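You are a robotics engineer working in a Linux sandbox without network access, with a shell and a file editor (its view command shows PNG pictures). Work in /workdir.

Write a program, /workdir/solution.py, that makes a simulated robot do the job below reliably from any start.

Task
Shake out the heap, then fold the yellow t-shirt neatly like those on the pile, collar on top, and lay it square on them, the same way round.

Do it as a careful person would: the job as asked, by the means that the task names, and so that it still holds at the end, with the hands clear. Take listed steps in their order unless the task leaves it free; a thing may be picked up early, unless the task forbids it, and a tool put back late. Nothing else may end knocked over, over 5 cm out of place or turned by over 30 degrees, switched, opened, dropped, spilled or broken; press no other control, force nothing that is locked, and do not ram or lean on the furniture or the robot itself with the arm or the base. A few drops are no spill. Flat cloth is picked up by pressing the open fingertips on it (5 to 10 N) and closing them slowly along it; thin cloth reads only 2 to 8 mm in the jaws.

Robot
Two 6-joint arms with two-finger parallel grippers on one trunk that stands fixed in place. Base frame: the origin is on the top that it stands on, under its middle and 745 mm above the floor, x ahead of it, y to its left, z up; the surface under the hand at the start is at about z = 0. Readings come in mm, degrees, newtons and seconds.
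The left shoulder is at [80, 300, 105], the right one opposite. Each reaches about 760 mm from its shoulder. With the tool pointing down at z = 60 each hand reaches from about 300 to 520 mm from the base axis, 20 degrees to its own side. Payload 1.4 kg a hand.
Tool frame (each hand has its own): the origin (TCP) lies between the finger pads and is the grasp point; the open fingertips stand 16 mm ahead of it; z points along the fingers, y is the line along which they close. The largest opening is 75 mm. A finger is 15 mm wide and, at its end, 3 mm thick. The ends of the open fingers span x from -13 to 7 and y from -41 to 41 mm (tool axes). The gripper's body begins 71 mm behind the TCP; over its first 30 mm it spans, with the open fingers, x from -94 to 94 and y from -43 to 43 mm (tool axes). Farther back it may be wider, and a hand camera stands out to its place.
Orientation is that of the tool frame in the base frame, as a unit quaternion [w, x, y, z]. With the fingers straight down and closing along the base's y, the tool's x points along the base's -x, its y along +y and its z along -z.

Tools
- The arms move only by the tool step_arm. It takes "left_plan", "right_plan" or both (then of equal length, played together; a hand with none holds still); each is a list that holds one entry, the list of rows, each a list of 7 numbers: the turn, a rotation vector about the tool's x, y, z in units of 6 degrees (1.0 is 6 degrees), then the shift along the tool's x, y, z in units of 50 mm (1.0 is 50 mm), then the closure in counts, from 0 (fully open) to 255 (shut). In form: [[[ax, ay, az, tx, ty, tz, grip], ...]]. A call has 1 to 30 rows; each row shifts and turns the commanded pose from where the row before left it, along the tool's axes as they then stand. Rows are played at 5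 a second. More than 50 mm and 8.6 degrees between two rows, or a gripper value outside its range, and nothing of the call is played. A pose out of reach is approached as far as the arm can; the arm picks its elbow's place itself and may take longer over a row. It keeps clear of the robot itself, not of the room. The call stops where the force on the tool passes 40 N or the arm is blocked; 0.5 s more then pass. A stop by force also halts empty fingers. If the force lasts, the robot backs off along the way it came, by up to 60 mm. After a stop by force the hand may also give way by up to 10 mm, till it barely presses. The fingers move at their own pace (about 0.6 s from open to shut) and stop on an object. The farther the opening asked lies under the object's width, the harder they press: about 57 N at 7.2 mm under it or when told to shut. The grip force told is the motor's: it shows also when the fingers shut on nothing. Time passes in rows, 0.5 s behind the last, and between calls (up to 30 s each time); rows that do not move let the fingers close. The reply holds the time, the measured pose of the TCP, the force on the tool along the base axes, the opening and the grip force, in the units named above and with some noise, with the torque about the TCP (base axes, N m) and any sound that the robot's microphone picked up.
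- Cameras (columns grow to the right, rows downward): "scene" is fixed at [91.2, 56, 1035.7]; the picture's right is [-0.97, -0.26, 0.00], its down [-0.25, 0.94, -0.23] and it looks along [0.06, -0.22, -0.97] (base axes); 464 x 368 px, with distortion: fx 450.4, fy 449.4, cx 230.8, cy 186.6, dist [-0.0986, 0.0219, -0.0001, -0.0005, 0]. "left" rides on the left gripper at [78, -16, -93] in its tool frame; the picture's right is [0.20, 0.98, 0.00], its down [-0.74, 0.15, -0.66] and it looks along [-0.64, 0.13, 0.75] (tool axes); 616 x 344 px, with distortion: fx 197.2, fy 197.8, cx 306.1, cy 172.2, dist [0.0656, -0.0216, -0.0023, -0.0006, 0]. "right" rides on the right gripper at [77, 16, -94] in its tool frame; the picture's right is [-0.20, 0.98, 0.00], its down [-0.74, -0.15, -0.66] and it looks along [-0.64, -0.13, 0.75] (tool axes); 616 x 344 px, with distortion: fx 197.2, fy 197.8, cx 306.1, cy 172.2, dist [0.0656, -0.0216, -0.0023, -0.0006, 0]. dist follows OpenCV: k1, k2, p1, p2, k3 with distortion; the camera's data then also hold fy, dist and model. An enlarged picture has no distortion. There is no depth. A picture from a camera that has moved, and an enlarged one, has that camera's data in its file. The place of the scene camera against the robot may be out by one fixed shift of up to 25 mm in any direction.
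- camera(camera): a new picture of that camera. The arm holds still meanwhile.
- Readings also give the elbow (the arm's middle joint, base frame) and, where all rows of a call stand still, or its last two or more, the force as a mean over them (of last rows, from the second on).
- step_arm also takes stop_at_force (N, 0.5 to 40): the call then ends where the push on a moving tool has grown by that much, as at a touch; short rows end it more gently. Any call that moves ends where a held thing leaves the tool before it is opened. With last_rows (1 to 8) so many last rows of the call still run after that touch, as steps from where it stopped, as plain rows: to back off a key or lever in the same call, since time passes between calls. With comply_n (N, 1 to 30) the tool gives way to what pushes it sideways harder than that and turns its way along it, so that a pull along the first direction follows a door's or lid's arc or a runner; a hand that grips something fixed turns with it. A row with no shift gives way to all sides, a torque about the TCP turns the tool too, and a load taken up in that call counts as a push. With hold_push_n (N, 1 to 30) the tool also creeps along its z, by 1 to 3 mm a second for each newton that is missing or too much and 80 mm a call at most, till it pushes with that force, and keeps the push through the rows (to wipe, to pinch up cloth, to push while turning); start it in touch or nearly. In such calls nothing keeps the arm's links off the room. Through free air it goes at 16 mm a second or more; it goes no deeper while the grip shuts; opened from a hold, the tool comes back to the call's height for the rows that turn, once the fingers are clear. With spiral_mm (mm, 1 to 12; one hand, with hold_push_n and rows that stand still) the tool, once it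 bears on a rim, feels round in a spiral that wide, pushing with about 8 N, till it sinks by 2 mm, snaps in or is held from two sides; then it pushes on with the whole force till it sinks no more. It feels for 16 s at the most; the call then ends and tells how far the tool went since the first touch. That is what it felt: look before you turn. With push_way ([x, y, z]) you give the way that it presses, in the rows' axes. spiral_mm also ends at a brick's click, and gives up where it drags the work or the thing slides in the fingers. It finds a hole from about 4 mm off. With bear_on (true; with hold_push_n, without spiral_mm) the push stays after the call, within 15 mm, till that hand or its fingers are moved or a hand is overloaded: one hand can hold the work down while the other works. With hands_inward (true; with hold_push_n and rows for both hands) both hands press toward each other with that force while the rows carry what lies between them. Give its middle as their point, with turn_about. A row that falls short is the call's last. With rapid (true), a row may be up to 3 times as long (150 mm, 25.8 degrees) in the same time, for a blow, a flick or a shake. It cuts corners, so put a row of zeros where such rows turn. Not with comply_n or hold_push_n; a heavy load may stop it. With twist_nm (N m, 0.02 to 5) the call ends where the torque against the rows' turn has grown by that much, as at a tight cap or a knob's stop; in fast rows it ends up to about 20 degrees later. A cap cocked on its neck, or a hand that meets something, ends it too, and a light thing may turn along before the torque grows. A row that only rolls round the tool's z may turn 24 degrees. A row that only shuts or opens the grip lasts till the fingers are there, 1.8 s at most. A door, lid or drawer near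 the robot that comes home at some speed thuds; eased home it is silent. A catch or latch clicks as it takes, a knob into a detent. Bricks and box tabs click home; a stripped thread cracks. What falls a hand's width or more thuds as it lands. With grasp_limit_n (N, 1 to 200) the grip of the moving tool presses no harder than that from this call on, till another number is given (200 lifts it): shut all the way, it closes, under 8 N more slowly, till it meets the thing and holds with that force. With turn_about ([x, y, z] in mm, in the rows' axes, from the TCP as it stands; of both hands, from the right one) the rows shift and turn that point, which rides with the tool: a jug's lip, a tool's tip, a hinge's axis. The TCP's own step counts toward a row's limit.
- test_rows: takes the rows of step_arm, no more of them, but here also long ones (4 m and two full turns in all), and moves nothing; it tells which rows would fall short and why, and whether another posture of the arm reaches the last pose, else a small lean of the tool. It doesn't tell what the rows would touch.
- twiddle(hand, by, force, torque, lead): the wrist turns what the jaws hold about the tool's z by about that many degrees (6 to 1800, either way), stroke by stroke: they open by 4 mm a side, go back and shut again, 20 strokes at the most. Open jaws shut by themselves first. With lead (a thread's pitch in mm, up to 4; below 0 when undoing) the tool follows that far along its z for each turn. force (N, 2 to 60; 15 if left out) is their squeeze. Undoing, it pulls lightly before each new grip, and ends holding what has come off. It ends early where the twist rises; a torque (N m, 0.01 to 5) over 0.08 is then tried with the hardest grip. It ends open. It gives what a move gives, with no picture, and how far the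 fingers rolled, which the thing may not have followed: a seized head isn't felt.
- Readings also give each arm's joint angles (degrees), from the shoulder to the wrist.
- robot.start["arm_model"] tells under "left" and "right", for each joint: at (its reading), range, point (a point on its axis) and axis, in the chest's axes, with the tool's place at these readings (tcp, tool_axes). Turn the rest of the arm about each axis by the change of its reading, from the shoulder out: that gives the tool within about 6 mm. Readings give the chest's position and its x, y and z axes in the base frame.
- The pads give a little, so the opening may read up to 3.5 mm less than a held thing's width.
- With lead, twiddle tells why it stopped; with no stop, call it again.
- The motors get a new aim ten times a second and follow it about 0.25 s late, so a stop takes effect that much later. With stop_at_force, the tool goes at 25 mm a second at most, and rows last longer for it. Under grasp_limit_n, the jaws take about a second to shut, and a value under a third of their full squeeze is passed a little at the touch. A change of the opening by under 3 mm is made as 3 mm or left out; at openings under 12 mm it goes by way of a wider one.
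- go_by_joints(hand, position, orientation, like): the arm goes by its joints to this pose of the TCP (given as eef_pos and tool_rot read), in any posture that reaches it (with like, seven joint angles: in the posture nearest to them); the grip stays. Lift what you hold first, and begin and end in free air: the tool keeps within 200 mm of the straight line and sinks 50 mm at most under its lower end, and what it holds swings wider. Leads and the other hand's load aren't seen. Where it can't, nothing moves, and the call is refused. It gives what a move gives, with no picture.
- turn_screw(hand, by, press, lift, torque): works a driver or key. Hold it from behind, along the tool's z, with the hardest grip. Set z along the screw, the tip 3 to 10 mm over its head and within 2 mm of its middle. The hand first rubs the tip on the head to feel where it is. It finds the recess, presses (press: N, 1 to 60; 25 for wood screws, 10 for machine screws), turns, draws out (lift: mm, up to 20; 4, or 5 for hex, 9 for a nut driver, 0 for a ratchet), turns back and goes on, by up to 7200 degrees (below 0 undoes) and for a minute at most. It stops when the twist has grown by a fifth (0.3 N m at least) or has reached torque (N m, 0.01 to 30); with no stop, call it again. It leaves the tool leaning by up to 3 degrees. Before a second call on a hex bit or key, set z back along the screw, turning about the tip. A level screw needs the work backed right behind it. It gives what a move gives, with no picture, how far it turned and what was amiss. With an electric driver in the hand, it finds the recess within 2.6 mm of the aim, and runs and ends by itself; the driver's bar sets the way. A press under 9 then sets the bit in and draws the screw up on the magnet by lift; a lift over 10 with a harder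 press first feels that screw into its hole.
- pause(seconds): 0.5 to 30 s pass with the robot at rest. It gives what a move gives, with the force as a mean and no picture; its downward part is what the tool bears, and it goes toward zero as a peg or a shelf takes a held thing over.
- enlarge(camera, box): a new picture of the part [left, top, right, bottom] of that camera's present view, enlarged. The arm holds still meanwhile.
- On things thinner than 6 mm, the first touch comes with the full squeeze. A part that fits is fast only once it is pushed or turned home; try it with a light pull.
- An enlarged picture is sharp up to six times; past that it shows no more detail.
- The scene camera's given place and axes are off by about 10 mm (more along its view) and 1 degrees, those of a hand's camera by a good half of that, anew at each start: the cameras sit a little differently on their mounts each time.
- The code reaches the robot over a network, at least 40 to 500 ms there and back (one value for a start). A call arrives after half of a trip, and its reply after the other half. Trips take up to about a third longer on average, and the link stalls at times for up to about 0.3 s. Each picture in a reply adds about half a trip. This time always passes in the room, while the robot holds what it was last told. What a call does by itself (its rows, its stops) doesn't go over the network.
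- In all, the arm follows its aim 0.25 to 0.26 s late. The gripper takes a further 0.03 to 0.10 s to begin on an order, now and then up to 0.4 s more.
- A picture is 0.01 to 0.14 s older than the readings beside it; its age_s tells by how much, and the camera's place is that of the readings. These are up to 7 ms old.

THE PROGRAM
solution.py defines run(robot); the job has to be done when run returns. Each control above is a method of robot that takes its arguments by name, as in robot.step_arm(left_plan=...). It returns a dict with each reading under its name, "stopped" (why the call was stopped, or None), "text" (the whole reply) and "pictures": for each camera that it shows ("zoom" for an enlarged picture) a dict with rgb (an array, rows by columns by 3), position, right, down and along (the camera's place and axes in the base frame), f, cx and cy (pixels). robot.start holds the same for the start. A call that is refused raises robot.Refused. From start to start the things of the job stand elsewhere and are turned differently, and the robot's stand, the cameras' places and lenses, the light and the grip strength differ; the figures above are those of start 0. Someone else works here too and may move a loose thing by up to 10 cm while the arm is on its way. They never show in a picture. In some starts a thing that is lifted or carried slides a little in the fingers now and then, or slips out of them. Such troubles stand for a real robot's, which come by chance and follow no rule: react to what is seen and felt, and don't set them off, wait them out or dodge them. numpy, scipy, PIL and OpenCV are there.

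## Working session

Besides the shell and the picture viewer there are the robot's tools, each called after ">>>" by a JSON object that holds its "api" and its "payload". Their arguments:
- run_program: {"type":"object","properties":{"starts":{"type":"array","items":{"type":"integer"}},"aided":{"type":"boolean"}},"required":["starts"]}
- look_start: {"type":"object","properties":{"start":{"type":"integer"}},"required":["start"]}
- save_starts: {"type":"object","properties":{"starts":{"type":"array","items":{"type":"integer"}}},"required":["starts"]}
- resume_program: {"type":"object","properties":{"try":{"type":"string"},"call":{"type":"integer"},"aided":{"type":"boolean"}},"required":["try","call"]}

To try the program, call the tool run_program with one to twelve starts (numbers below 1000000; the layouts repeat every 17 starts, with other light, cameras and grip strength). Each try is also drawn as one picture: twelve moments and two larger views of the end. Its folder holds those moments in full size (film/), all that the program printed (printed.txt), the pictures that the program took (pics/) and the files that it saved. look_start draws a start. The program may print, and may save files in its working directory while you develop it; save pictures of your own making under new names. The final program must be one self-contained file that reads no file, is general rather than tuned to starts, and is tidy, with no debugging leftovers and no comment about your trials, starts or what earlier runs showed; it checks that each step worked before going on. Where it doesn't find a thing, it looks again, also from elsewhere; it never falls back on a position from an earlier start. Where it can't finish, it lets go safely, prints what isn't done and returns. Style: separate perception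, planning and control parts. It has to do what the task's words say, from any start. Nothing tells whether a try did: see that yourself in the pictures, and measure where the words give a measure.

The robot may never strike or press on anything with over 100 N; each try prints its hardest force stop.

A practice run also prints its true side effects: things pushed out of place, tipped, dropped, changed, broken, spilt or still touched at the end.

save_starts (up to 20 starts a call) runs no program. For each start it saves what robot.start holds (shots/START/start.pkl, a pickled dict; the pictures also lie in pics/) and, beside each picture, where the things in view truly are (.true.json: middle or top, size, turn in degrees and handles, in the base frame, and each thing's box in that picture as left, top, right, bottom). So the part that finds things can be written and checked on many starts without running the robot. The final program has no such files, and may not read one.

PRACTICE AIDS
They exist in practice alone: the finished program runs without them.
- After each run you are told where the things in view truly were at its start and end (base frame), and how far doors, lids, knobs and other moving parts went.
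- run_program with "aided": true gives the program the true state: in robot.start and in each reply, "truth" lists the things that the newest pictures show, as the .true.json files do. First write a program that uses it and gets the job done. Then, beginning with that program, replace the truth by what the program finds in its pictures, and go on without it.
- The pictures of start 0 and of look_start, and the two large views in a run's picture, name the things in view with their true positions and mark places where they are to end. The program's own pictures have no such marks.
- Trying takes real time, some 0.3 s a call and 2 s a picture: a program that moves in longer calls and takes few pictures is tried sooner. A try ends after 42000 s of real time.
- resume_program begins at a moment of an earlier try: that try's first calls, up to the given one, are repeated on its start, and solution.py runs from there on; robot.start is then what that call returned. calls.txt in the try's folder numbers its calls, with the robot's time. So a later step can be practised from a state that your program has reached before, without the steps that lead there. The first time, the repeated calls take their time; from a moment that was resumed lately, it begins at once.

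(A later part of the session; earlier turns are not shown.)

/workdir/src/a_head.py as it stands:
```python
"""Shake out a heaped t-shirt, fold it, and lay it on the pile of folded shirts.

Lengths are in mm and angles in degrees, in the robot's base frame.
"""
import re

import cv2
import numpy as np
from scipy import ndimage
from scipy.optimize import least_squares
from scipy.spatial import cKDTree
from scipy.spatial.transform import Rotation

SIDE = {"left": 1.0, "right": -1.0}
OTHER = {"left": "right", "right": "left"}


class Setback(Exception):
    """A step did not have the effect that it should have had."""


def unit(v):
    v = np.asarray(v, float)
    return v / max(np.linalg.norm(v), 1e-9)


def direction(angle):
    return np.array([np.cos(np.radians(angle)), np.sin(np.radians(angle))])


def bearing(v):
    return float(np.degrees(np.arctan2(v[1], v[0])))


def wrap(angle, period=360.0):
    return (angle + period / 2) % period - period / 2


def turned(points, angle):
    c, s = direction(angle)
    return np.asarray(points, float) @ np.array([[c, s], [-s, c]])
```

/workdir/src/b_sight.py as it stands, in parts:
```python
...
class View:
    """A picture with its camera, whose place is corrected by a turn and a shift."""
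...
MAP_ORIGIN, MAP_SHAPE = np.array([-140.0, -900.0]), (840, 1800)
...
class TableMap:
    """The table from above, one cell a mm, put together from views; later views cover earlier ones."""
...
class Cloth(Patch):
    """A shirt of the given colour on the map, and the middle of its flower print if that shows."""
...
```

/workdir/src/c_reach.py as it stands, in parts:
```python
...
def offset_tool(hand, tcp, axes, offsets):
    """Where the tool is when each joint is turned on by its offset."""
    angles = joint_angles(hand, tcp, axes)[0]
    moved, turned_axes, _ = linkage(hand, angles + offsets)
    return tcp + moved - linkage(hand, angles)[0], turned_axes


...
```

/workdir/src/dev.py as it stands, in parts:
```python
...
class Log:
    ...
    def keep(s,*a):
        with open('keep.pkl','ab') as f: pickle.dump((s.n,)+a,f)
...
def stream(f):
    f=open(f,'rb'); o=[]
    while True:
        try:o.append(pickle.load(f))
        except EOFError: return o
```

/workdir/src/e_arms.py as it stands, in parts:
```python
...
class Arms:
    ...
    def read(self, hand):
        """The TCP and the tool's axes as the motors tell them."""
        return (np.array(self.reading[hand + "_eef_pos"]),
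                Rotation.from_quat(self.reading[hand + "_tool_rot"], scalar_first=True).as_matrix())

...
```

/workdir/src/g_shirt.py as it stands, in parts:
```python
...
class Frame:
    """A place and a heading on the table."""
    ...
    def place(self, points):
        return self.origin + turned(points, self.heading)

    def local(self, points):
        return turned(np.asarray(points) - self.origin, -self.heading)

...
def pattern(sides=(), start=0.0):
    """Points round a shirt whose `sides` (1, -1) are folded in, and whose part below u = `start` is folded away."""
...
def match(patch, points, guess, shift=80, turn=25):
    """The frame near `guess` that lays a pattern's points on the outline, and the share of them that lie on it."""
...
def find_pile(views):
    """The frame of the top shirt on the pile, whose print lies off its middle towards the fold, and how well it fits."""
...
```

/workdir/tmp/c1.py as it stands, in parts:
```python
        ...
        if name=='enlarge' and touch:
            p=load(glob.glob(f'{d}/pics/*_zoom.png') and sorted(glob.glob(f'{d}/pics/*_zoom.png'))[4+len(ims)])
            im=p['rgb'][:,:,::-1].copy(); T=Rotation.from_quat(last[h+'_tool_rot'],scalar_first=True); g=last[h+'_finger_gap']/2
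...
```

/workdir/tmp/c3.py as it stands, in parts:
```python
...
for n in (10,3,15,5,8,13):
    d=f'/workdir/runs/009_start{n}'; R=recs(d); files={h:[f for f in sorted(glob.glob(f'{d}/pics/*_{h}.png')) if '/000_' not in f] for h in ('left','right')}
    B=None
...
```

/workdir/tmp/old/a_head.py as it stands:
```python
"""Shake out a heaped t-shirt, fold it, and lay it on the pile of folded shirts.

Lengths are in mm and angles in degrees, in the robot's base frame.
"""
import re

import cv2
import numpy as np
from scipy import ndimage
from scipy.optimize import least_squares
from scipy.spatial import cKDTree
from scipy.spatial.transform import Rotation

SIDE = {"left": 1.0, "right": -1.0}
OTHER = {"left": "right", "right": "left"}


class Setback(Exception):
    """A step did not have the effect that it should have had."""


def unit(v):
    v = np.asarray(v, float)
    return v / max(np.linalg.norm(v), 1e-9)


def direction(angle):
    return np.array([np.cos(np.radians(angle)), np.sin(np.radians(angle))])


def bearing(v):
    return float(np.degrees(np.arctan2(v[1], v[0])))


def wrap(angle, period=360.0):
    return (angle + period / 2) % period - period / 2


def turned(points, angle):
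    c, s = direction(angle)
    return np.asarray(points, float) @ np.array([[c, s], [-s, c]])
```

```bash
cd /workdir && cat tmp/sol013.py; echo ------; cat solution.py; echo -----; cat tmp/fake.py; cat tmp/dry.sh; cat tmp/maps.py; cat tmp/g.py; cat tmp/lm.py; ls runs | awk -F_ '{print $1}' | uniq -c
```

```text
import sys; sys.path.insert(0,'/workdir/src')
from x_ops import *
@guarded
def run(robot):
    s=start_no(); S=Station(robot); g=S.cell.open_side=1 if s%17 in (3,4,6,7,9,10,14,16) else -1; H=Handler(S); A=S.arms; fake='tmp' in os.getcwd()
    hemv,sh,sides,mode,tr={1:(0,0,1,'perp','mid'),2:(1,0,2,'par','corner'),5:(0,0,1,'par','wide'),12:(1,0,2,'perp','mid'),15:(2,0,1,'perp','corner'),22:(2,0,1,'par','wide'),
        9:(0,80,1,'perp','par'),21:(1,100,1,'par','corner'),23:(0,125,1,'perp','par'),31:(2,90,1,'par','corner'),33:(0,-1,2,'par','mid'),27:(1,-1,2,'perp','wide')}[s]
    def look(n):
        c=S.look(); robot.show(n,c.rgb,[q[0] for q in c.tips(45)],[c.outline]); return c
    def attempt(f,*a,**k):
        n=robot.n
        try: return f(*a,**k) or True
        except Setback as e:
            robot.note('setback',f.__name__,e)
            if robot.n>n: H.release(list(SIDE))
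    def frame(d,hem_only=False):
        t=robot.shirt(); own=np.array(t['own_corners'])[:2,:2]; N=np.array(t['neck'][:2])
        if fake: return d
        if not hem_only: return Frame(own.mean(0),bearing(N-own.mean(0)))
        n=turned(unit(own[0]-own[1]),90); n*=np.sign(n@(N-own[0])); return Frame(N-n*(n@(N-own[0])),bearing(n))
    def hang(grips,widest,length,near,shakes,pace,name):
        span,spins=H.lift(dict(zip(SIDE,grips)),widest); robot.note('span',span)
        H.lay(span,spins,length,np.array(near),shakes,pace); H.release(SIDE); return look(name)
    S.calibrate(); robot.keep('state',S.cell.offsets,S.correction); c=look('heap')
    c=hang([tip_grip(t) for t in outer_tips(c)],500,280,[215,20*g],2,70,'cuff')
    own=sorted(np.array(robot.shirt()['own_corners'])[:2,:2],key=lambda p:-p[1]); G=[]
    if fake: own=[np.array([490,20.*g+q*160]) for q in (1,-1)]
    for p,q in zip(own,(1,-1)):
        T=[t for t in c.tips() if np.linalg.norm(t[0]-p)<25]; p=T[0][0] if T else p
        G.append(Grip(p-[13,q*34],[0,1],42,False,45) if hemv==2 else tip_grip((p,direction(45*q))))
    c=hang(G,340,400,[165,10*g],int(hemv==1),55,'hem')
    F=frame(Frame([150,10*g],0))
    if g>0:
        N,q=find_neckline(c); robot.note('neck',q); N=N if q>.55 and not fake else F; n=direction(N.heading+90)
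        def edge(v):
            loc=N.local(c.outline); m=loc[abs(loc[:,1]-v)<4,0]; return N.place([(m.max() if len(m) and not fake else 385)-14,v])
        if sh>0:
            c=hang([Grip(edge(q*sh),turned(n,20*q),42,False,35) for q in (1,-1)],2*sh+25,375,[150,20],0,55,'shoulder'); F=frame(Frame([525,20],180),True)
        else:
            c=hang([Grip(edge(-92),n,42,False,35),Grip(F.place([18,-92]),n,42,False,35)],400,320,[190,0],1,60,'sidehang'); F=frame(Frame([280,-190],90),True)
    for sd in (g,-g):
        loc=F.local(c.outline)*[1,sd]; mv=[]; out=turned([0,sd],F.heading)
        if fake: loc=np.array([[0,161],[280,229]]) if sh>=0 or sd<0 else np.array([[0,92],[280,92]])
        for m,hem in ((loc[loc[:,0]>170],0),(loc[loc[:,0]<90],1)):
            if not len(m) or m[:,1].max()<112: continue
            tip=m[m[:,1]>m[:,1].max()-22]; p=np.array([tip[:,0].min()+(24 if mode=='perp' else 27) if hem else min((tip[:,0].min()+tip[:,0].max())/2,320),m[:,1].max()-(28 if mode=='perp' else 14)])
            mv.append((Grip(F.place(p*[1,sd]),out,42,True,40) if mode=='perp' else Grip(F.place(p*[1,sd]),turned(out,90),42,False,45,lean=-20*out),F.place([p[0],(186-p[1])*sd]),.6*(p[1]-92)+5))
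        if len(mv)<2 or sides==1 or not attempt(H.carry,mv,45.,11.,40.,35.):
            for m in mv: attempt(H.carry,[m],m[2],10.,40.,35.)
        c=look('side')
    loc=F.local(c.outline); m=loc[(loc[:,0]>10)&(loc[:,0]<50)]; vs=(-72,72) if fake else (m[:,1].min()+22,m[:,1].max()-22); top=415 if fake else loc[:,0].max()
    u0=[0,0] if fake else [loc[abs(loc[:,1]-v)<6,0].min() for v in vs]; fold=top-225
    if not attempt(H.carry,[(Grip(F.place([u+24,v]),turned([-1,.8*np.sign(v)],F.heading),46,True,40,0.),F.place([2*fold-u-24-4,v])) for u,v in zip(u0,vs)],95.,20.,50.):
        attempt(H.carry,[(Grip(F.place([18,np.mean(vs)]),direction(F.heading+90),70,False,30,0.),F.place([2*fold-22,np.mean(vs)]))],95.,20.,50.)
    c=look('half'); loc=F.local(c.outline); lo,hi=np.percentile(loc,[3,97],axis=0)
    if fake: lo,hi=np.array([190,-92]),np.array([415,92])
    P=Frame(F.place([lo[0],(lo[1]+hi[1])/2]),F.heading); L=hi[0]-lo[0]; W=(hi[1]-lo[1])/2; d=direction(P.heading); h='left' if g>0 else 'right'
    t=[t for t in robot.start['truth'] if 'pink' in t['name']]
    if not t: view_pile(S,robot,h,np.array([100,580.])); t=[t for t in robot.truth if 'pink' in t['name']] or [dict(centre=[55,583],yaw=-104)]; S.park()
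    t=t[0]; pile=Frame(t['centre'][:2]-L/2*direction(t['yaw']+90),t['yaw']+90)
    G={'mid':[(Grip(P.place([36,0]),-d,50,True,12,1.),1,45,0)],'wide':[(Grip(P.place([55,0]),-d,70,True,12,1.),1,45,0)],'par':[(Grip(P.place([14,0]),turned(d,90),50,False,12,1.),1,0,0)]}
    G['corner']=[(Grip(P.place([30,q*(W-26)]),turned([-1,.83*q],P.heading),50,True,12,1.),1,45,0) for q in (1,-1)]
    for grip,flip,want,tilt in G[tr]+G['mid']+G['corner']+G['par']+[(Grip(P.place([36,0]),-d,50,True,12,1.),0,45,0)]:
        if attempt(transfer,H,robot,grip,P,L,pile,flip,want,tilt): break
    view_pile(S,robot,h,np.array(t['centre'][:2]))
------
import sys; sys.path.insert(0,'/workdir/src')
from x_ops import *
@guarded
def run(robot):
    s=start_no(); S=Station(robot); g=S.cell.open_side=1 if s%17 in (3,4,6,7,9,10,14,16) else -1; H=Handler(S); A=S.arms; C=S.cell; fake='tmp' in os.getcwd(); h='left' if g>0 else 'right'
    force,back={0:(14,'cloth'),5:(20,'cloth'),13:(20,'rim'),10:(14,'cloth'),7:(14,'rim'),3:(20,'cloth')}[s]
    S.calibrate(); robot.keep('state',S.cell.offsets,S.correction)
    def get(T,n):
        t=[t for t in T if n in t['name']][0]; return Frame(t['centre'][:2],t['yaw']+90)
    def err(n): robot.note(n,{k:A.read(k)[0]-A.aim[k][0] for k in SIDE})
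    def see(c):
        hd=bearing(c-foot(h))
        for z,t,r in ((260,0,70),(230,0,60),(230,10,100),(200,10,90),(200,20,110)):
            try: S.travel({h:pose(c-r*direction(hd),z,hd,t)},height=z,opening={h:75}); break
            except Setback: pass
        robot.camera(camera=h); robot.note('pile',[(t['name'][7:10],t['centre'],t.get('yaw')) for t in robot.truth]); robot.keep('view',h,A.read(h),robot.truth); return get(robot.truth,'board')
    def slide(pts,spins,z,lean=(0,0)):
        best=None
        for half in (0,180,-180,360,-360):
            K=[C.choices(h,np.array([*p,z]),sp+half,0,False,lean) for p,sp in zip(pts,spins)]
            if all(len(k[1]) for k in K) and (best is None or sum(k[1][0] for k in K)<best[0]): best=(sum(k[1][0] for k in K),[k[0][0] for k in K])
        if not best: raise Setback('no slide')
        robot.note('slide',np.array(best[1])[[0,-1]]); return best[1]
    def resync(hands):
        err('after push'); A.play({k:A.now[k]+np.array([[0],[20],[45]])*UP for k in hands}); err('lifted')
        for k in hands: A.aim[k]=(A.read(k)[0],A.aim[k][1]); A.now[k]=A.true_pose(k,A.aim[k],A.now[k][3])
    if back=='rim':
        for x,y in ((450,230),(235,255)):
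            P={k:C.choices(k,np.array([x,y*SIDE[k],3.]),0,30)[0][0] for k in SIDE}
            S.travel({k:p+30*UP for k,p in P.items()},opening={k:42 for k in SIDE}); A.play({k:np.linspace(A.now[k],p,3) for k,p in P.items()}); err('before')
            try:
                A.play({k:np.tile(p,(10,1)) for k,p in P.items()},{k:np.array([42,42,42,42,34,24,14,4,0]) for k in SIDE},hold_push_n=7); robot.note(A.reading['text'])
            except robot.Refused as e: robot.note('refused',e)
            if not fake: robot.note(robot.test_rows(left_plan=[[[0,0,0,0,0,-.2,0]]])['text'])
            resync(list(SIDE))
        S.park()
    B0=see(get(robot.start['truth'],'pink').origin)
    goal=Frame([400,340] if g>0 else [370,-320],0 if g>0 else 180); dh=wrap(goal.heading-B0.heading)
    def arc(a,b,t):
        a,b=a-foot(h),b-foot(h); return foot(h)+direction(bearing(a)+t*wrap(bearing(b)-bearing(a)))*((1-t)*np.linalg.norm(a)+t*np.linalg.norm(b))
    T=np.linspace(0,1,5); hd=(bearing(B0.origin-foot(h))+bearing(goal.origin-foot(h))-dh)/2
    def drag(K,rise,opening=75):
        S.travel({h:K[0]+60*UP},height=190,opening={h:opening}); A.play({h:np.linspace(A.now[h],K[0]+rise*UP,4)})
        way=np.vstack([K[0]]*7+[np.linspace(a,b,6)[1:] for a,b in zip(K,K[1:])])[:25]; way[-1]=K[-1]
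        A.play({h:resample(np.array(K),np.r_[[0]*7,np.linspace(0,4,19)[1:]])+rise*UP},hold_push_n=force); robot.note(A.reading['text']); resync([h])
    K=slide([arc(B0.origin,goal.origin,t) for t in T],hd+T*dh,50); drag(K,0)
    B=see(goal.origin); S.travel({h:pose([300,480*g],170,40*g,20)},height=170); sc=S.scene(); S.zoom(sc,sc.pixels(np.array([*B.origin,30])),2.2)
    if back=='rim':
        F=[Frame(arc(B.origin,B0.origin,t),B.heading+t*wrap(B0.heading-B.heading)) for t in T]
        drag(slide([f.place([115,-91]) for f in F],[wrap(B.heading+135)+f.heading-B.heading for f in F],8,10*direction(B.heading+135)),0,32)
    else:
        c=np.array(robot.shirt()['centre'][:2]); G=Grip(c,[0,1],70,False,60); P=C.matches({h:G.choices(C,h)},A.now)[0][1]; p=P[h]
        H.take({h:G},P,C.rows({**A.now,**P},{h:[p+100*UP,holding(h,np.array([400,100.*g]),260,p[3],False),holding(h,B.origin,270,p[3],False),holding(h,B.origin,110,p[3],False)]},(),70,20)); S.let_go([h],75)
        drag(K[::-1],12)
    see(B0.origin); robot.camera(camera='scene')
-----
import sys,os,pickle,json,time,importlib.util,numpy as np
from scipy.spatial.transform import Rotation
class Fake:
    class Refused(Exception): pass
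    def __init__(s,n):
        n=n if os.path.exists(f'/workdir/shots/{n}') else n%17
        s.start=pickle.load(open(f'/workdir/shots/{n}/start.pkl','rb')); s.start['truth']=json.load(open(f'/workdir/shots/{n}/pics/000_scene.true.json'))['things']; s.r=dict(s.start); s.r['text']=''
    def step_arm(s,rapid=False,**kw):
        s.r=dict(s.r); s.r['pictures']={}; s.r['stopped']=None
        for h in ('left','right'):
            if h+'_plan' not in kw: continue
            p=np.array(s.r[h+'_eef_pos']);R=Rotation.from_quat(s.r[h+'_tool_rot'],scalar_first=True); rows=np.array(kw[h+'_plan'][0]); assert len(rows)<=30
            for w in rows:
                assert np.linalg.norm(w[:3])*6<=8.6*(3 if rapid else 1) and np.linalg.norm(w[3:6])<=(3 if rapid else 1),w
                p=p+R.apply(w[3:6]*50);R=R*Rotation.from_rotvec(w[:3]*6,degrees=True)
            if 'stop_at_force' in kw and (p+R.apply([0,0,16]))[2]<0: p[2]-=(p+R.apply([0,0,16]))[2]-1; s.r['stopped']='stopped in row 3'
            s.r[h+'_eef_pos']=p.tolist();s.r[h+'_tool_rot']=R.as_quat(scalar_first=True).tolist();s.r[h+'_finger_gap']=max(4,round(75*(1-w[6]/255),1))
            s.r[h+'_contact_force']=[0,0,max(0,3*(-(p+R.apply([0,0,16]))[2]))]
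        s.r['time_s']=round(s.r['time_s']+0.6+0.2*len(rows),1); return s.r
    def pause(s,seconds): return s.r
    def camera(s,camera): return dict(text='',stopped=None,truth=s.start['truth'],pictures={camera:s.start['pictures'][camera]})
    def enlarge(s,camera,box): return dict(text='',stopped=None,truth=s.start['truth'],pictures={'zoom':s.start['pictures'][camera]})
if __name__=='__main__':
    sp=importlib.util.spec_from_file_location('sol','/workdir/solution.py');m=importlib.util.module_from_spec(sp);sp.loader.exec_module(m)
    for n in map(int,sys.argv[1:]):
        d=f'/workdir/tmp/f_start{n}';os.system('rm -rf '+d);os.makedirs(d,exist_ok=True);os.chdir(d);f=Fake(n);t=time.time()
        so=sys.stdout;sys.stdout=open('out.txt','w');m.run(f);sys.stdout=so
        L=open('log.txt').read(); print(n,'sim',f.r['time_s'],'cpu',round(time.time()-t,1),[l.strip()[:110] for l in L.strip().split('\n') if 'solution.py' in l or 'Error' in l or 'etback' in l])
cd /workdir; a=("$@"); n=$(( (${#a[@]}+1)/2 )); (python tmp/fake.py ${a[@]:0:n} > tmp/o1.txt 2>&1 & python tmp/fake.py ${a[@]:n} > tmp/o2.txt 2>&1; wait); cat tmp/o1.txt tmp/o2.txt | cut -c1-330
# maps.py RUNGLOB [namepattern] [cols] [scale] [x0 x1 y0 y1]
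import sys,glob,fnmatch; sys.path.insert(0,'/workdir/src')
from b_sight import *
from dev import stream
a=sys.argv; pats=(a[2] if len(a)>2 else '*').split(','); cols=int(a[3]) if len(a)>3 else 4; sc=float(a[4]) if len(a)>4 else .5
x0,x1,y0,y1=map(int,a[5:9]) if len(a)>5 else (60,640,-380,380)
ds=[]
for g in a[1].split(','): ds+=sorted(glob.glob('/workdir/tmp/'+g if g[0] in 'fs' else f'/workdir/runs/{g}' + ('' if 'start' in g else '_*')),key=lambda r:int(r.split('start')[-1].split('_')[0]))
def px(p): return (int((y1-p[1])*sc),int((x1-p[0])*sc))
ims=[]
for d in ds:
    try: M=stream(d+'/maps.pkl')
    except FileNotFoundError: continue
    if pats==['last']: M=M[-1:]
    for f,marks,lines,truth in M:
        if pats!=['last'] and not any(fnmatch.fnmatch(f,f'*{p}*') for p in pats): continue
        im=cv2.imread(d+'/'+f); X=700; Y=480
        im=cv2.resize(im[X-x1:X-x0,Y-y1:Y-y0],None,fx=sc,fy=sc,interpolation=cv2.INTER_AREA if sc<1 else cv2.INTER_CUBIC)
        for l in lines[1:]: cv2.polylines(im,[np.array([px(p) for p in l])],True,(255,0,255),1)
        for p in marks: cv2.circle(im,px(p),2,(0,0,255),-1)
        tx=d.split('start')[-1]+' '+f[4:-4]
        for t in truth or []:
            if 'yellow' in t['name']:
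                tx+=f" {t['lies_open']}"
                for p,n in zip(t['own_corners']+[t['neck']],'hiBAN'): u=px(p); cv2.putText(im,n,(u[0]-4,u[1]+4),0,.4,(200,0,0),1)
        cv2.putText(im,tx,(3,14),0,.5,(0,0,255),1); ims.append(im)
while len(ims)%cols: ims.append(ims[0]*0)
cv2.imwrite('/workdir/tmp/a.png',np.vstack([np.hstack(ims[i:i+cols]) for i in range(0,len(ims),cols)]))
# g.py scale x0 x1 y0 y1 cols files...   gridded map crops
import sys,glob,cv2,numpy as np
sc=float(sys.argv[1]); x0,x1,y0,y1,cols=map(int,sys.argv[2:7]); ims=[]
for f in sys.argv[7:]:
    im=cv2.imread(sorted(glob.glob(f))[-1]); im=cv2.resize(im[700-x1:700-x0,480-y1:480-y0],None,fx=sc,fy=sc,interpolation=cv2.INTER_CUBIC)
    for x in range(0,700,50):
        for y in range(-400,401,50): cv2.circle(im,(int((y1-y-.5)*sc),int((x1-x-.5)*sc)),1+(x%100==0 and y%100==0),(0,0,255),-1)
    for x in range(0,700,100): cv2.putText(im,str(x),(0,int((x1-x)*sc)+4),0,.4,(0,0,255))
    for y in range(-400,401,100): cv2.putText(im,str(y),(int((y1-y)*sc)-12,12),0,.4,(0,0,255))
    ims.append(im)
while len(ims)%cols: ims.append(ims[0]*0)
cv2.imwrite('/workdir/tmp/a.png',np.vstack([np.hstack(ims[i:i+cols]) for i in range(0,len(ims),cols)]))
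import sys,glob,time; sys.path.insert(0,'/workdir/src')
from g_shirt import *
from dev import stream
class T: pass
def load(f):
    t=T(); t.rgb=np.ascontiguousarray(cv2.imread(f)[::-1,::-1,::-1]); t.seen=ndimage.binary_closing(t.rgb.max(-1)>0,iterations=2); return t
def each(pat):
    for d in sorted(glob.glob('/workdir/runs/'+pat)):
        try: M=stream(d+'/maps.pkl')
        except FileNotFoundError: continue
        for f,marks,lines,truth in M:
            y=[t for t in truth or [] if 'yellow' in t['name']]
            yield d.split('/')[-1]+' '+f[4:-4],load(d+'/'+f),y[0] if y else None
      1 002
      1 003
      1 004
      6 005
     12 006
      4 007
      6 009
      6 010
     12 011
     12 012
     12 013
      6 014
      6 015
      2 016
```

```bash
cd /workdir && python tmp/maps.py 013 hem 4 0.55 60 640 -380 380
```

```text
(no output)
```

View /workdir/tmp/a.png

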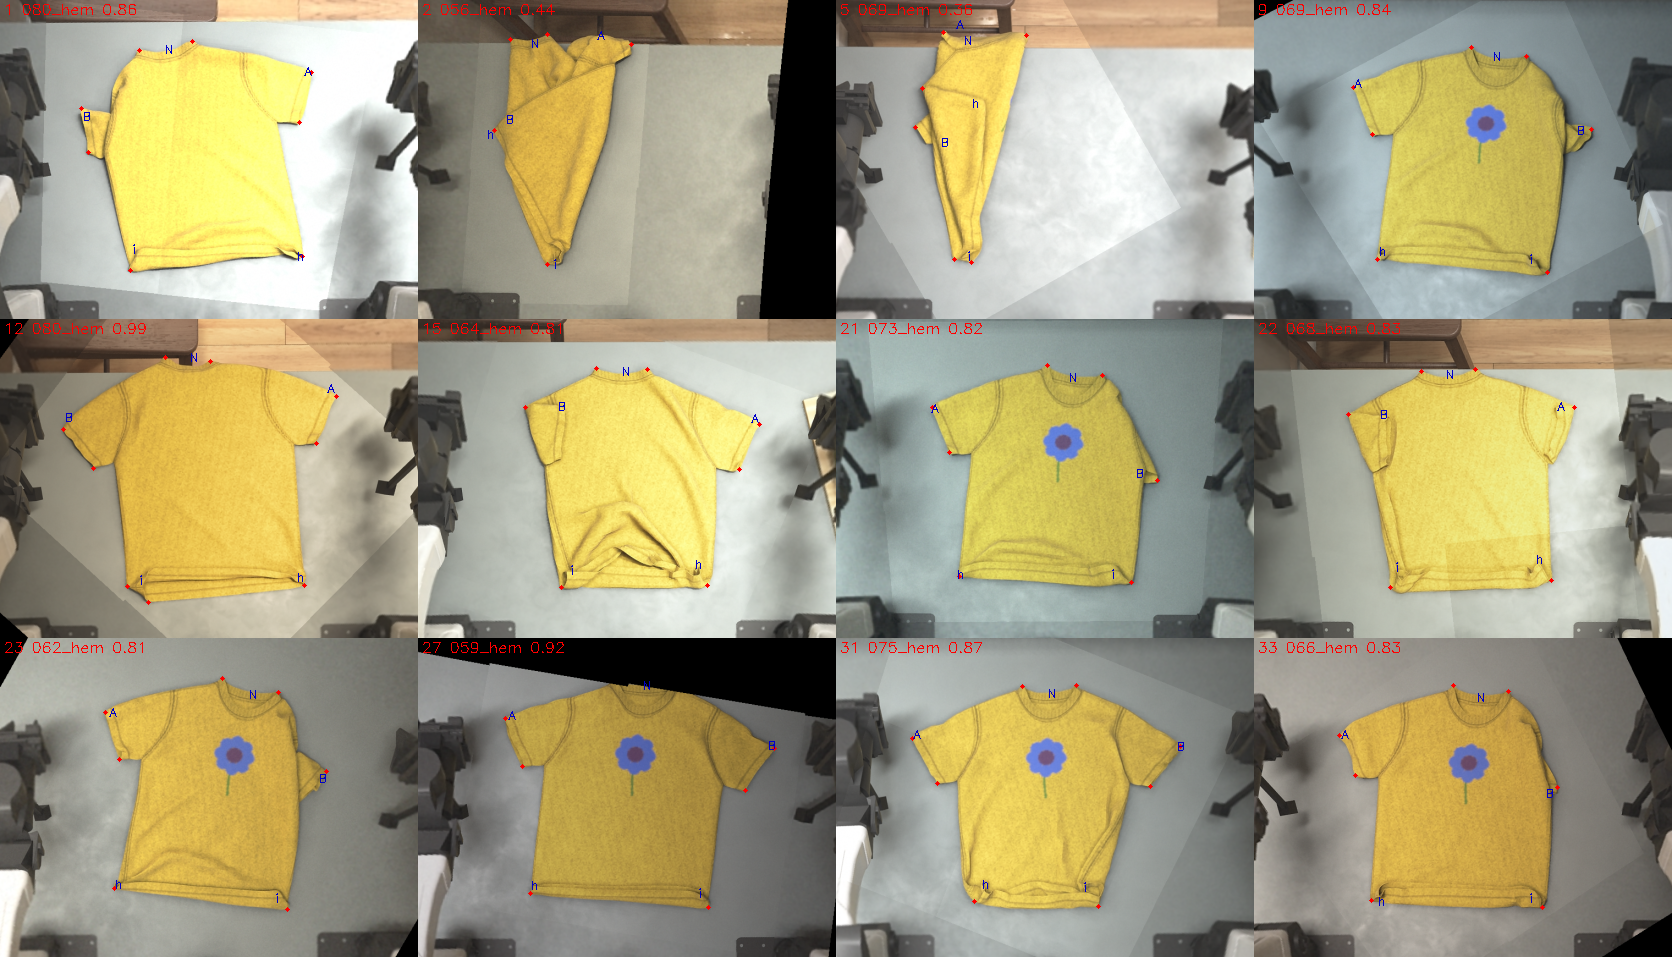

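```bash
cd /workdir && cat > tmp/lm.py <<'E'
import sys,glob,time; sys.path.insert(0,'/workdir/src')
from g_shirt import *
from dev import stream
class T: pass
def load(f):
    t=T(); t.rgb=np.zeros(MAP_SHAPE+(3,),np.uint8); t.rgb[120:,420:1380]=cv2.imread(f)[::-1,::-1,::-1]; t.seen=ndimage.binary_closing(t.rgb.max(-1)>0,iterations=2); return t
def each(pat,names=None):
    for d in sorted(glob.glob('/workdir/runs/'+pat),key=lambda r:(r.split('_')[0],int(r.split('start')[-1].split('_')[0]))):
        try: M=stream(d+'/maps.pkl')
        except FileNotFoundError: continue
        for f,marks,lines,truth in M:
            if names and f[8:-4] not in names: continue
            y=[t for t in truth or [] if 'yellow' in t['name']]
            yield d.split('/')[-1]+' '+f[4:-4],load(d+'/'+f),y[0] if y else None
class Sheet:
    def __init__(s,sc=.5,box=(60,640,-380,380)): s.ims=[]; s.sc=sc; s.box=box
    def add(s,rgb,text='',pts=(),pts2=(),box=None):
        x0,x1,y0,y1=[int(v) for v in (box if box is not None else s.box)]; P=400
        im=np.pad(rgb,((P,P),(P,P),(0,0)))[x0+140+P:x1+140+P,y0+900+P:y1+900+P][::-1,::-1,::-1]
        im=cv2.resize(np.ascontiguousarray(im),None,fx=s.sc,fy=s.sc,interpolation=cv2.INTER_AREA if s.sc<1 else cv2.INTER_CUBIC)
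        for q,c,r in ((pts,(0,0,255),1),(pts2,(255,0,0),3)):
            for p in q: cv2.circle(im,(int((y1-p[1]-.5)*s.sc),int((x1-p[0]-.5)*s.sc)),r,c,-1)
        for k,t in enumerate(text.split('\n')): cv2.putText(im,t,(3,14+14*k),0,.45,(0,0,200),1)
        s.ims.append(im)
    def save(s,cols=4,name='a'):
        h=max(i.shape[0] for i in s.ims); w=max(i.shape[1] for i in s.ims); ims=[np.pad(i,((0,h-i.shape[0]),(0,w-i.shape[1]),(0,0))) for i in s.ims]
        while len(ims)%cols: ims.append(ims[0]*0)
        cv2.imwrite(f'/workdir/tmp/{name}.png',np.vstack([np.hstack(ims[i:i+cols]) for i in range(0,len(ims),cols)]))
E
cat > tmp/d1.py <<'E'
from lm import *
S=Sheet(.55)
for n,t,y in each('013*',['hem']):
    s=int(n.split('start')[1].split()[0]); g=1 if s%17 in (3,4,6,7,9,10,14,16) else -1
    t0=time.time(); c=Cloth(t); t1=time.time(); F,q=match(c,pattern(),Frame([140,10*g],0)); 
    print(n,round(t1-t0,2),round(time.time()-t1,2),F.origin.round(),round(F.heading,1),round(q,2),c.area, None if c.flower is None else F.local(c.flower).round())
    S.add(c.rgb,f'{n} {q:.2f}',F.place(pattern()))
S.save()
E
cd tmp && python d1.py
```

```text
013_start1 080_hem 0.16 0.03 [159.  -9.] 8.7 0.75 130064.0 None
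013_start2 056_hem 0.13 0.05 [135. -46.] -18.5 0.24 63504.0 None
013_start5 069_hem 0.13 0.03 [178.   5.] 11.3 0.25 48384.0 None
013_start9 069_hem 0.13 0.03 [150.  -5.] -4.9 0.74 126289.0 [267. -15.]
013_start12 080_hem 0.13 0.02 [137. -16.] 5.2 0.66 151618.0 None
013_start15 064_hem 0.13 0.03 [144.   3.] -2.9 0.6 123919.0 None
013_start21 073_hem 0.13 0.03 [157.  -6.] -3.1 0.65 122227.0 [259. -14.]
013_start22 068_hem 0.13 0.03 [145.  -4.] 2.4 0.62 125715.0 None
013_start23 062_hem 0.13 0.03 [161.  13.] -8.4 0.66 122804.0 [271. -21.]
013_start27 059_hem 0.13 0.03 [160.  10.] -4.5 0.81 138481.0 [269.  -4.]
013_start31 075_hem 0.13 0.03 [147.  -9.] 2.1 0.61 127981.0 [275.  -4.]
013_start33 066_hem 0.13 0.03 [149.   5.] -2.0 0.72 124749.0 [263.  -8.]
```

View /workdir/tmp/a.png

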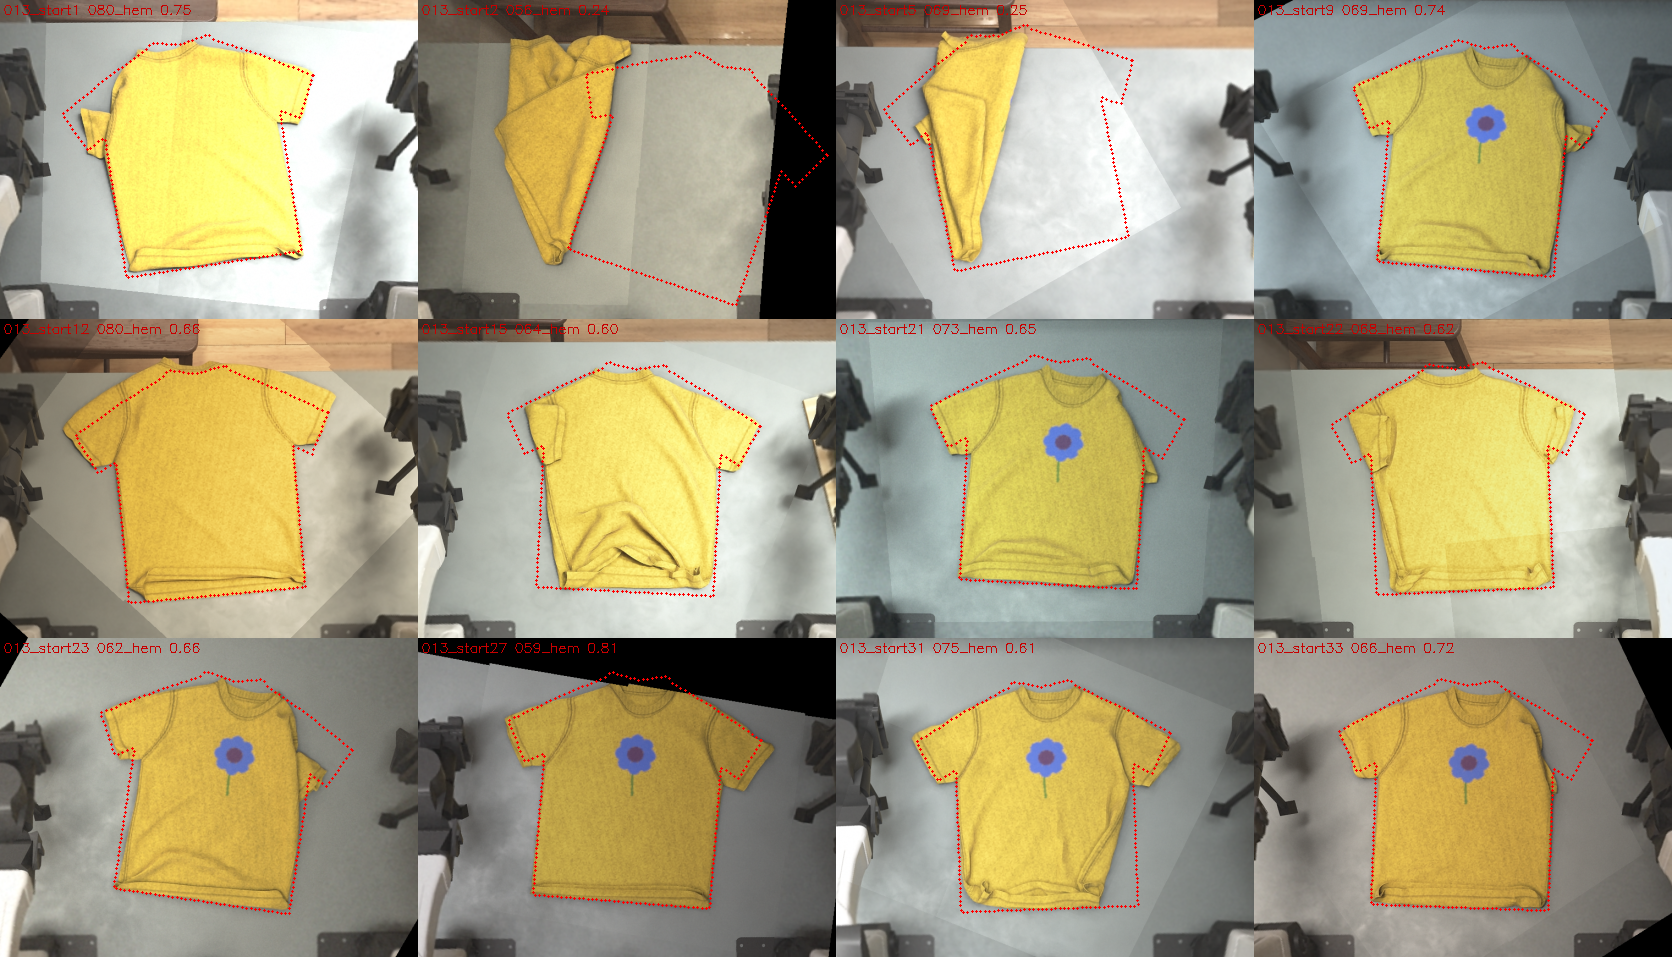

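```bash
cd /workdir && ls runs/015_start0/pics runs/016_start*/pics | head -80; cat runs/015_start0/pics/*right.json | head -c 1500; echo; python - <<'E'
import sys; sys.path.insert(0,'src')
from dev import stream
for k in stream('runs/015_start0/keep.pkl'):
    if k[1] in('view','state'): print(str(k)[:900])
E
ls shots shots/0 shots/0/pics
```

```text
runs/015_start0/pics:
000_left.json
000_left.png
000_right.json
000_right.png
000_scene.json
000_scene.png
002_scene.json
002_scene.png
007_zoom.json
007_zoom.png
012_zoom.json
012_zoom.png
020_zoom.json
020_zoom.png
025_zoom.json
025_zoom.png
031_zoom.json
031_zoom.png
037_zoom.json
037_zoom.png
044_zoom.json
044_zoom.png
050_zoom.json
050_zoom.png
055_zoom.json
055_zoom.png
057_zoom.json
057_zoom.png
061_right.json
061_right.png
068_right.json
068_right.png
071_scene.json
071_scene.png
072_zoom.json
072_zoom.png
085_right.json
085_right.png
086_scene.json
086_scene.png

runs/016_start13/pics:
000_left.json
000_left.png
000_right.json
000_right.png
000_scene.json
000_scene.png
002_scene.json
002_scene.png
007_zoom.json
007_zoom.png
012_zoom.json
012_zoom.png
020_zoom.json
020_zoom.png
025_zoom.json
025_zoom.png
030_zoom.json
030_zoom.png
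040_zoom.json
040_zoom.png
045_zoom.json
045_zoom.png
069_right.json
069_right.png
076_right.json
076_right.png
079_scene.json
079_scene.png
080_zoom.json
080_zoom.png
087_right.json
087_right.png
089_scene.json
089_scene.png

runs/016_start7/pics:
000_left.json
{"position": [322.2, -281.9, 225.5], "right": [0.2041, 0.9789, 0.0043], "down": [0.7373, -0.1566, 0.6572], "along": [0.644, -0.1309, -0.7537], "f": 197.2, "cx": 306.1, "cy": 172.2, "fy": 197.8, "dist": [0.0656, -0.0216, -0.0023, -0.0006, 0], "model": "radial", "age_s": 0.127}{"position": [212.9, -451.7, 262.4], "right": [0.8674, 0.4897, 0.0883], "down": [0.162, -0.4456, 0.8805], "along": [0.4705, -0.7495, -0.4658], "f": 197.2, "cx": 306.1, "cy": 172.2, "fy": 197.8, "dist": [0.0656, -0.0216, -0.0023, -0.0006, 0], "model": "radial", "age_s": 0.109}{"position": [187.9, -288.5, 273.6], "right": [0.2814, 0.959, 0.0344], "down": [0.58, -0.1985, 0.79], "along": [0.7645, -0.2025, -0.6121], "f": 197.2, "cx": 306.1, "cy": 172.2, "fy": 197.8, "dist": [0.0656, -0.0216, -0.0023, -0.0006, 0], "model": "radial", "age_s": 0.117}{"position": [211.2, -458.6, 258.4], "right": [0.8743, 0.4789, 0.0787], "down": [0.1699, -0.4539, 0.8747], "along": [0.4546, -0.7514, -0.4783], "f": 197.2, "cx": 306.1, "cy": 172.2, "fy": 197.8, "dist": [0.0656, -0.0216, -0.0023, -0.0006, 0], "model": "radial", "age_s": 0.114}
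(46, 'state', {'left': array([ 0.,  0., -0.,  0.,  0.,  0.]), 'right': array([ 0.,  0., -0.,  0.,  0., -0.])}, (array([[ 1.,  0.,  0.],
       [-0.,  1.,  0.],
       [-0., -0.,  1.]]), array([-4.2, 10.4,  4.8])))
(48, 'view', 'right', (array([ 269.5, -541.9,  203.1]), array([[-0.6,  0.8,  0.3],
       [ 0.7,  0.6, -0.3],
       [-0.4,  0. , -0.9]])), [{'name': 'yellow t-shirt', 'centre': [237.0, -42.0, 28.0], 'corners': [[326.0, -123.0, 13.0], [255.0, 68.0, 11.0], [121.0, 9.0, 8.0], [230.0, -142.0, 38.0]], 'top_z': 73.0, 'own_corners': [[299.0, -62.0, 2.0], [273.0, 26.0, 2.0], [243.0, 54.0, 1.0], [279.0, -126.0, 1.0]], 'lies_open': 0.21, 'neck': [137.0, -19.0, 2.0]}, {'name': 'folded pink t-shirt', 'centre': [345.0, -627.0, 39.0], 'size': [189.0, 229.0, 21.0], 'yaw': 105.0, 'tilt': 0, 'foot_top_z': [29.0, 50.0]}, {'name': 'folded green t-shirt', 'centre': [335.0, -640.0, 18.0], 'size': [189.0, 229.0, 21.0], 'yaw': 102.0, 'tilt': 0, 'foot_top_z': [6.0, 30.0]}, {'name': 'shirt board', 'centre': [341.0, -633.0, 4.0], 'size': [220.0, 270.0, 8.0], 'yaw': 103.0, 'tilt': 0, 'foot_top_z': [0.0, 8.0]}])
(54, 'view', 'right', (array([ 279.4, -313.1,  196.2]), array([[-1. ,  0.1,  0.2],
       [ 0.1,  1. , -0. ],
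       [-0.2, -0. , -1. ]])), [{'name': 'yellow t-shirt', 'centre': [237.0, -42.0, 28.0], 'corners': [[326.0, -123.0, 13.0], [255.0, 68.0, 11.0], [121.0, 9.0, 8.0], [230.0, -142.0, 38.0]], 'top_z': 73.0, 'own_corners': [[299.0, -62.0, 2.0], [273.0, 26.0, 2.0], [243.0, 54.0, 1.0], [279.0, -126.0, 1.0]], 'lies_open': 0.21, 'neck': [137.0, -19.0, 2.0]}, {'name': 'folded pink t-shirt', 'centre': [400.0, -332.0, 39.0], 'size': [189.0, 229.0, 21.0], 'yaw': 95.0, 'tilt': 0, 'foot_top_z': [29.0, 50.0]}, {'name': 'folded green t-shirt', 'centre': [387.0, -340.0, 18.0], 'size': [189.0, 229.0, 21.0], 'yaw': 92.0, 'tilt': 0, 'foot_top_z': [6.0, 30.0]}, {'name': 'shirt board', 'centre': [394.0, -338.0, 4.0], 'size': [220.0, 270.0, 8.0], 'yaw': 94.0, 'tilt': 0, 'foot_top_z': [0.0, 8.0]}])
(67, 'view', 'right', (array([ 265.6, -549.7,  197.5]), array([[-0.6,  0.8,  0.2],
       [ 0.7,  0.6, -0.3],
       [-0.4,  0. , -0.9]])), [{'name': 'yellow t-shirt', 'centre': [406.0, -632.0, 78.0], 'corners': [[497.0, -617.0, 89.0], [383.0, -540.0, 61.0], [321.0, -592.0, 77.0], [406.0, -712.0, 71.0]], 'top_z': 132.0, 'own_corners': [[445.0, -613.0, 61.0], [425.0, -574.0, 54.0], [389.0, -555.0, 51.0], [460.0, -678.0, 43.0]], 'lies_open': 0.15, 'neck': [379.0, -625.0, 51.0]}, {'name': 'folded pink t-shirt', 'centre': [375.0, -604.0, 39.0], 'size': [189.0, 229.0, 21.0], 'yaw': 104.0, 'tilt': 0, 'foot_top_z': [29.0, 50.0]}, {'name': 'folded green t-shirt', 'centre': [365.0, -616.0, 18.0], 'size': [189.0, 229.0, 21.0], 'yaw': 101.0, 'tilt': 0, 'foot_top_z': [6.0, 30.0]}, {'name': 'shirt board', 'centre': [371.0, -610.0, 4.0], 'size': [220.0, 270.0, 8.0], 'yaw': 102.0, 'tilt': 0, 'foot_top_
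shots:
0
1
10
1000
11
12
13
14
15
16
17
18
19
2
20
2001
21
22
23
24
25
26
27
28
29
3
30
30002
31
32
33
4
5
6
7
8
9

shots/0:
pics
start.pkl

shots/0/pics:
000_left.json
000_left.png
000_left.true.json
000_right.json
000_right.png
000_right.true.json
000_scene.json
000_scene.png
000_scene.true.json
```

```bash
cd /workdir && cat >> tmp/lm.py <<'E'
import json,pickle
def picture(f):
    p={k:(np.array(v) if isinstance(v,list) else v) for k,v in json.load(open(f[:-4]+'.json')).items()}; p['rgb']=cv2.imread(f)[...,::-1]; return p
def side_of(s): return 1 if s%17 in (3,4,6,7,9,10,14,16) else -1
E
cat > tmp/d2.py <<'E'
from lm import *
from c_reach import *
S=Sheet(.8)
for d in sorted(glob.glob('/workdir/runs/01[56]_*')):
    K=stream(d+'/keep.pkl'); st=[k for k in K if k[1]=='state'][0]; V=[k for k in K if k[1]=='view']; h=V[0][2]
    fs=sorted(glob.glob(d+f'/pics/*_{h}.png'))[1:]
    jobs=[]
    for f,v in list(zip(fs,V))[:2]:
        tcp,ax=v[3]; t2,a2=offset_tool(h,tcp,ax,st[2][h]); R=a2@ax.T
        jobs.append((f,[View(picture(f),R,t2-R@tcp)],v[4]))
    z=sorted(glob.glob(d+'/pics/*_zoom.png'))[-1]; jobs.append((z,[View(picture(z),*st[3])],V[1][4]))
    for f,views,tr in jobs:
        t=[t for t in tr if 'pink' in t['name']][0]; c=np.array(t['centre'][:2]); M=TableMap(views,44)
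        try: F,q=find_pile(views)
        except Setback as e: print(f,e); continue
        e=F.place(FOLDED_MIDDLE)-c
        tx=f"{d[-7:]} {f.split('/')[-1][:-4]}\n{e.round()} {wrap(F.heading-t['yaw']-90):.0f} q{q:.2f}"; print(tx.replace('\n',' '),turned(e,-t['yaw']-90).round())
        S.add(M.rgb,tx,F.place(pattern((1,-1),CROSS_FOLD)),[c],box=(c[0]-170,c[0]+170,c[1]-170,c[1]+170))
S.save(6)
E
cd tmp && python d2.py
```

```text
_start0 061_right [ -9. -11.] 2 q0.79 [11.  8.]
_start0 068_right [-5. -9.] 1 q0.76 [5. 8.]
_start0 072_zoom [16.  2.] 177 q0.00 [-16.  -1.]
start10 047_left [-18.  13.] 2 q0.88 [-18.  13.]
start10 054_left [-13.  -3.] 5 q0.90 [-13.  -3.]
start10 058_zoom [-7.  4.] 1 q0.95 [-7.  4.]Traceback (most recent call last):
  File "/workdir/tmp/d2.py", line 5, in <module>
    K=stream(d+'/keep.pkl'); st=[k for k in K if k[1]=='state'][0]; V=[k for k in K if k[1]=='view']; h=V[0][2]
                                                                                                        ~^^^
IndexError: list index out of range
```

View /workdir/tmp/a.png

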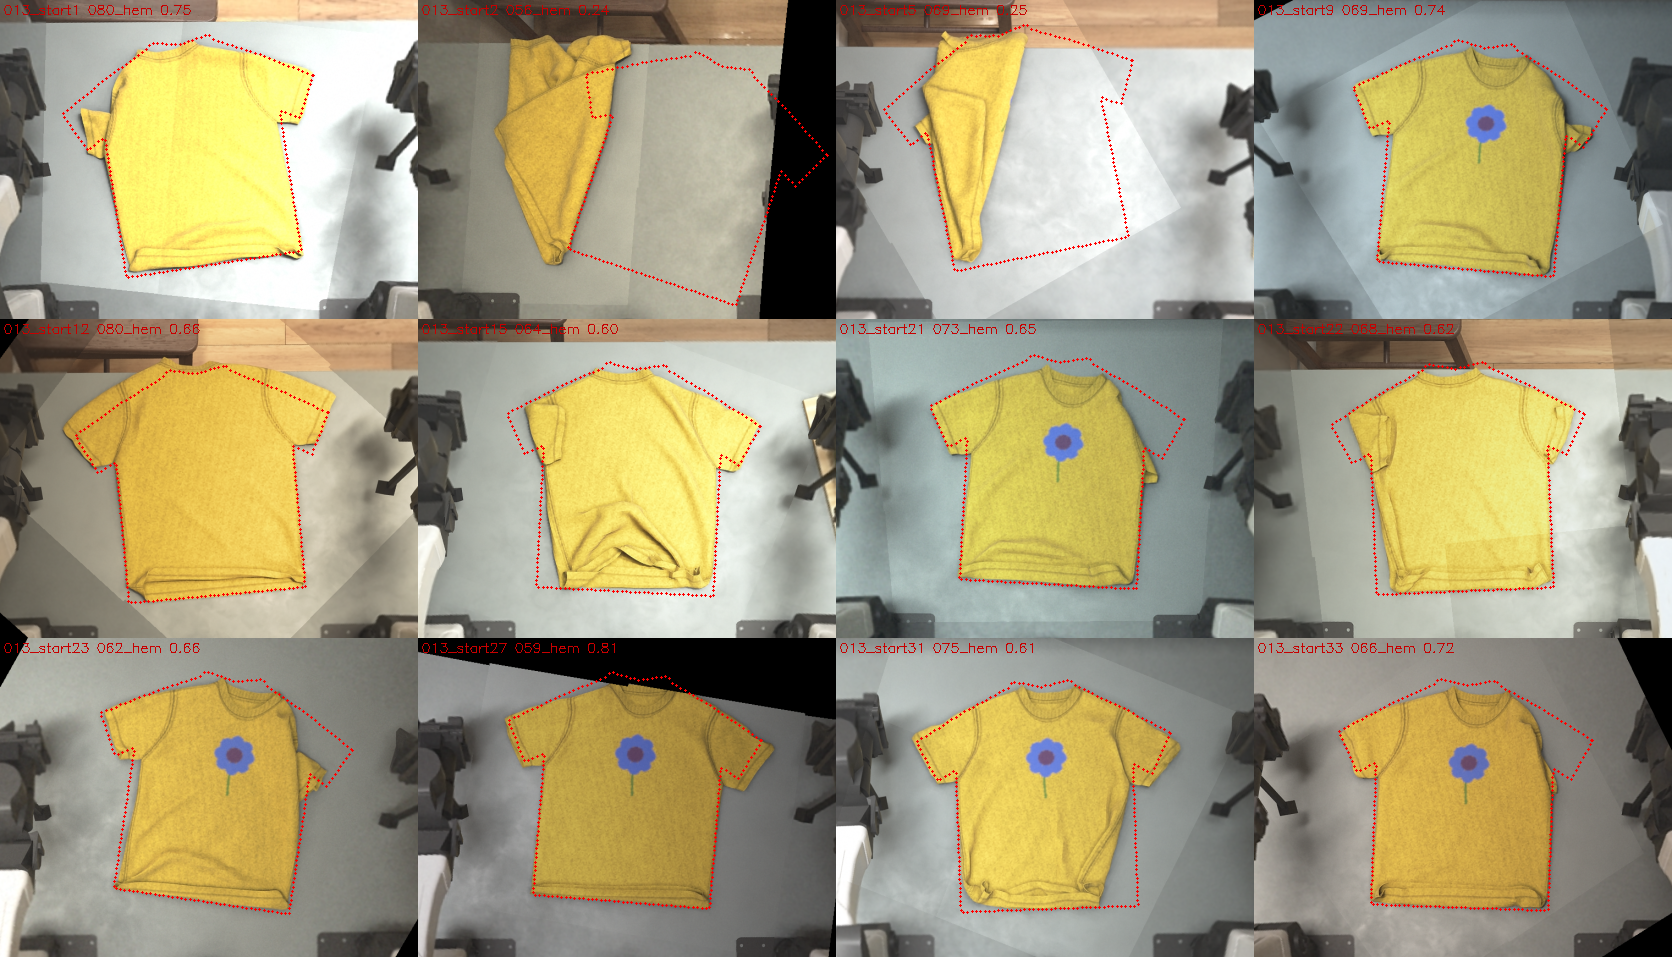

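```bash
cd /workdir/tmp && python - <<'E'
s=open('d2.py').read().replace("; h=V[0][2]","\n    if len(V)<2: continue\n    h=V[0][2]")
open('d2.py','w').write(s)
E
python d2.py
```

```text
_start0 061_right [ -9. -11.] 2 q0.79 [11.  8.]
_start0 068_right [-5. -9.] 1 q0.76 [5. 8.]
_start0 072_zoom [16.  2.] 177 q0.00 [-16.  -1.]
start10 047_left [-18.  13.] 2 q0.88 [-18.  13.]
start10 054_left [-13.  -3.] 5 q0.90 [-13.  -3.]
start10 058_zoom [-7.  4.] 1 q0.95 [-7.  4.]
/workdir/runs/015_start3/pics/041_left.png the pile is not in view
_start3 049_left [ 2. -3.] 2 q0.73 [ 2. -3.]
_start3 052_zoom [7. 1.] -1 q0.95 [7. 1.]
_start5 054_right [-9. -5.] 4 q0.93 [9. 5.]
_start5 061_right [-11.  -4.] 5 q0.89 [11.  4.]
_start5 065_zoom [ 8. -1.] 175 q0.00 [-8.  1.]
start13 069_right [-129.   60.] 149 q0.00 [141.  12.]
start13 076_right [-120.    5.] 9 q0.00 [118.  20.]
start13 080_zoom [-10.  -5.] 0 q0.96 [9. 7.]
_start7 056_left [-11.  20.] -1 q0.84 [-3. 23.]
_start7 063_left [-9.  7.] -2 q0.85 [-9.  8.]
_start7 067_zoom [-12.   5.] -1 q0.96 [-12.   6.]
```

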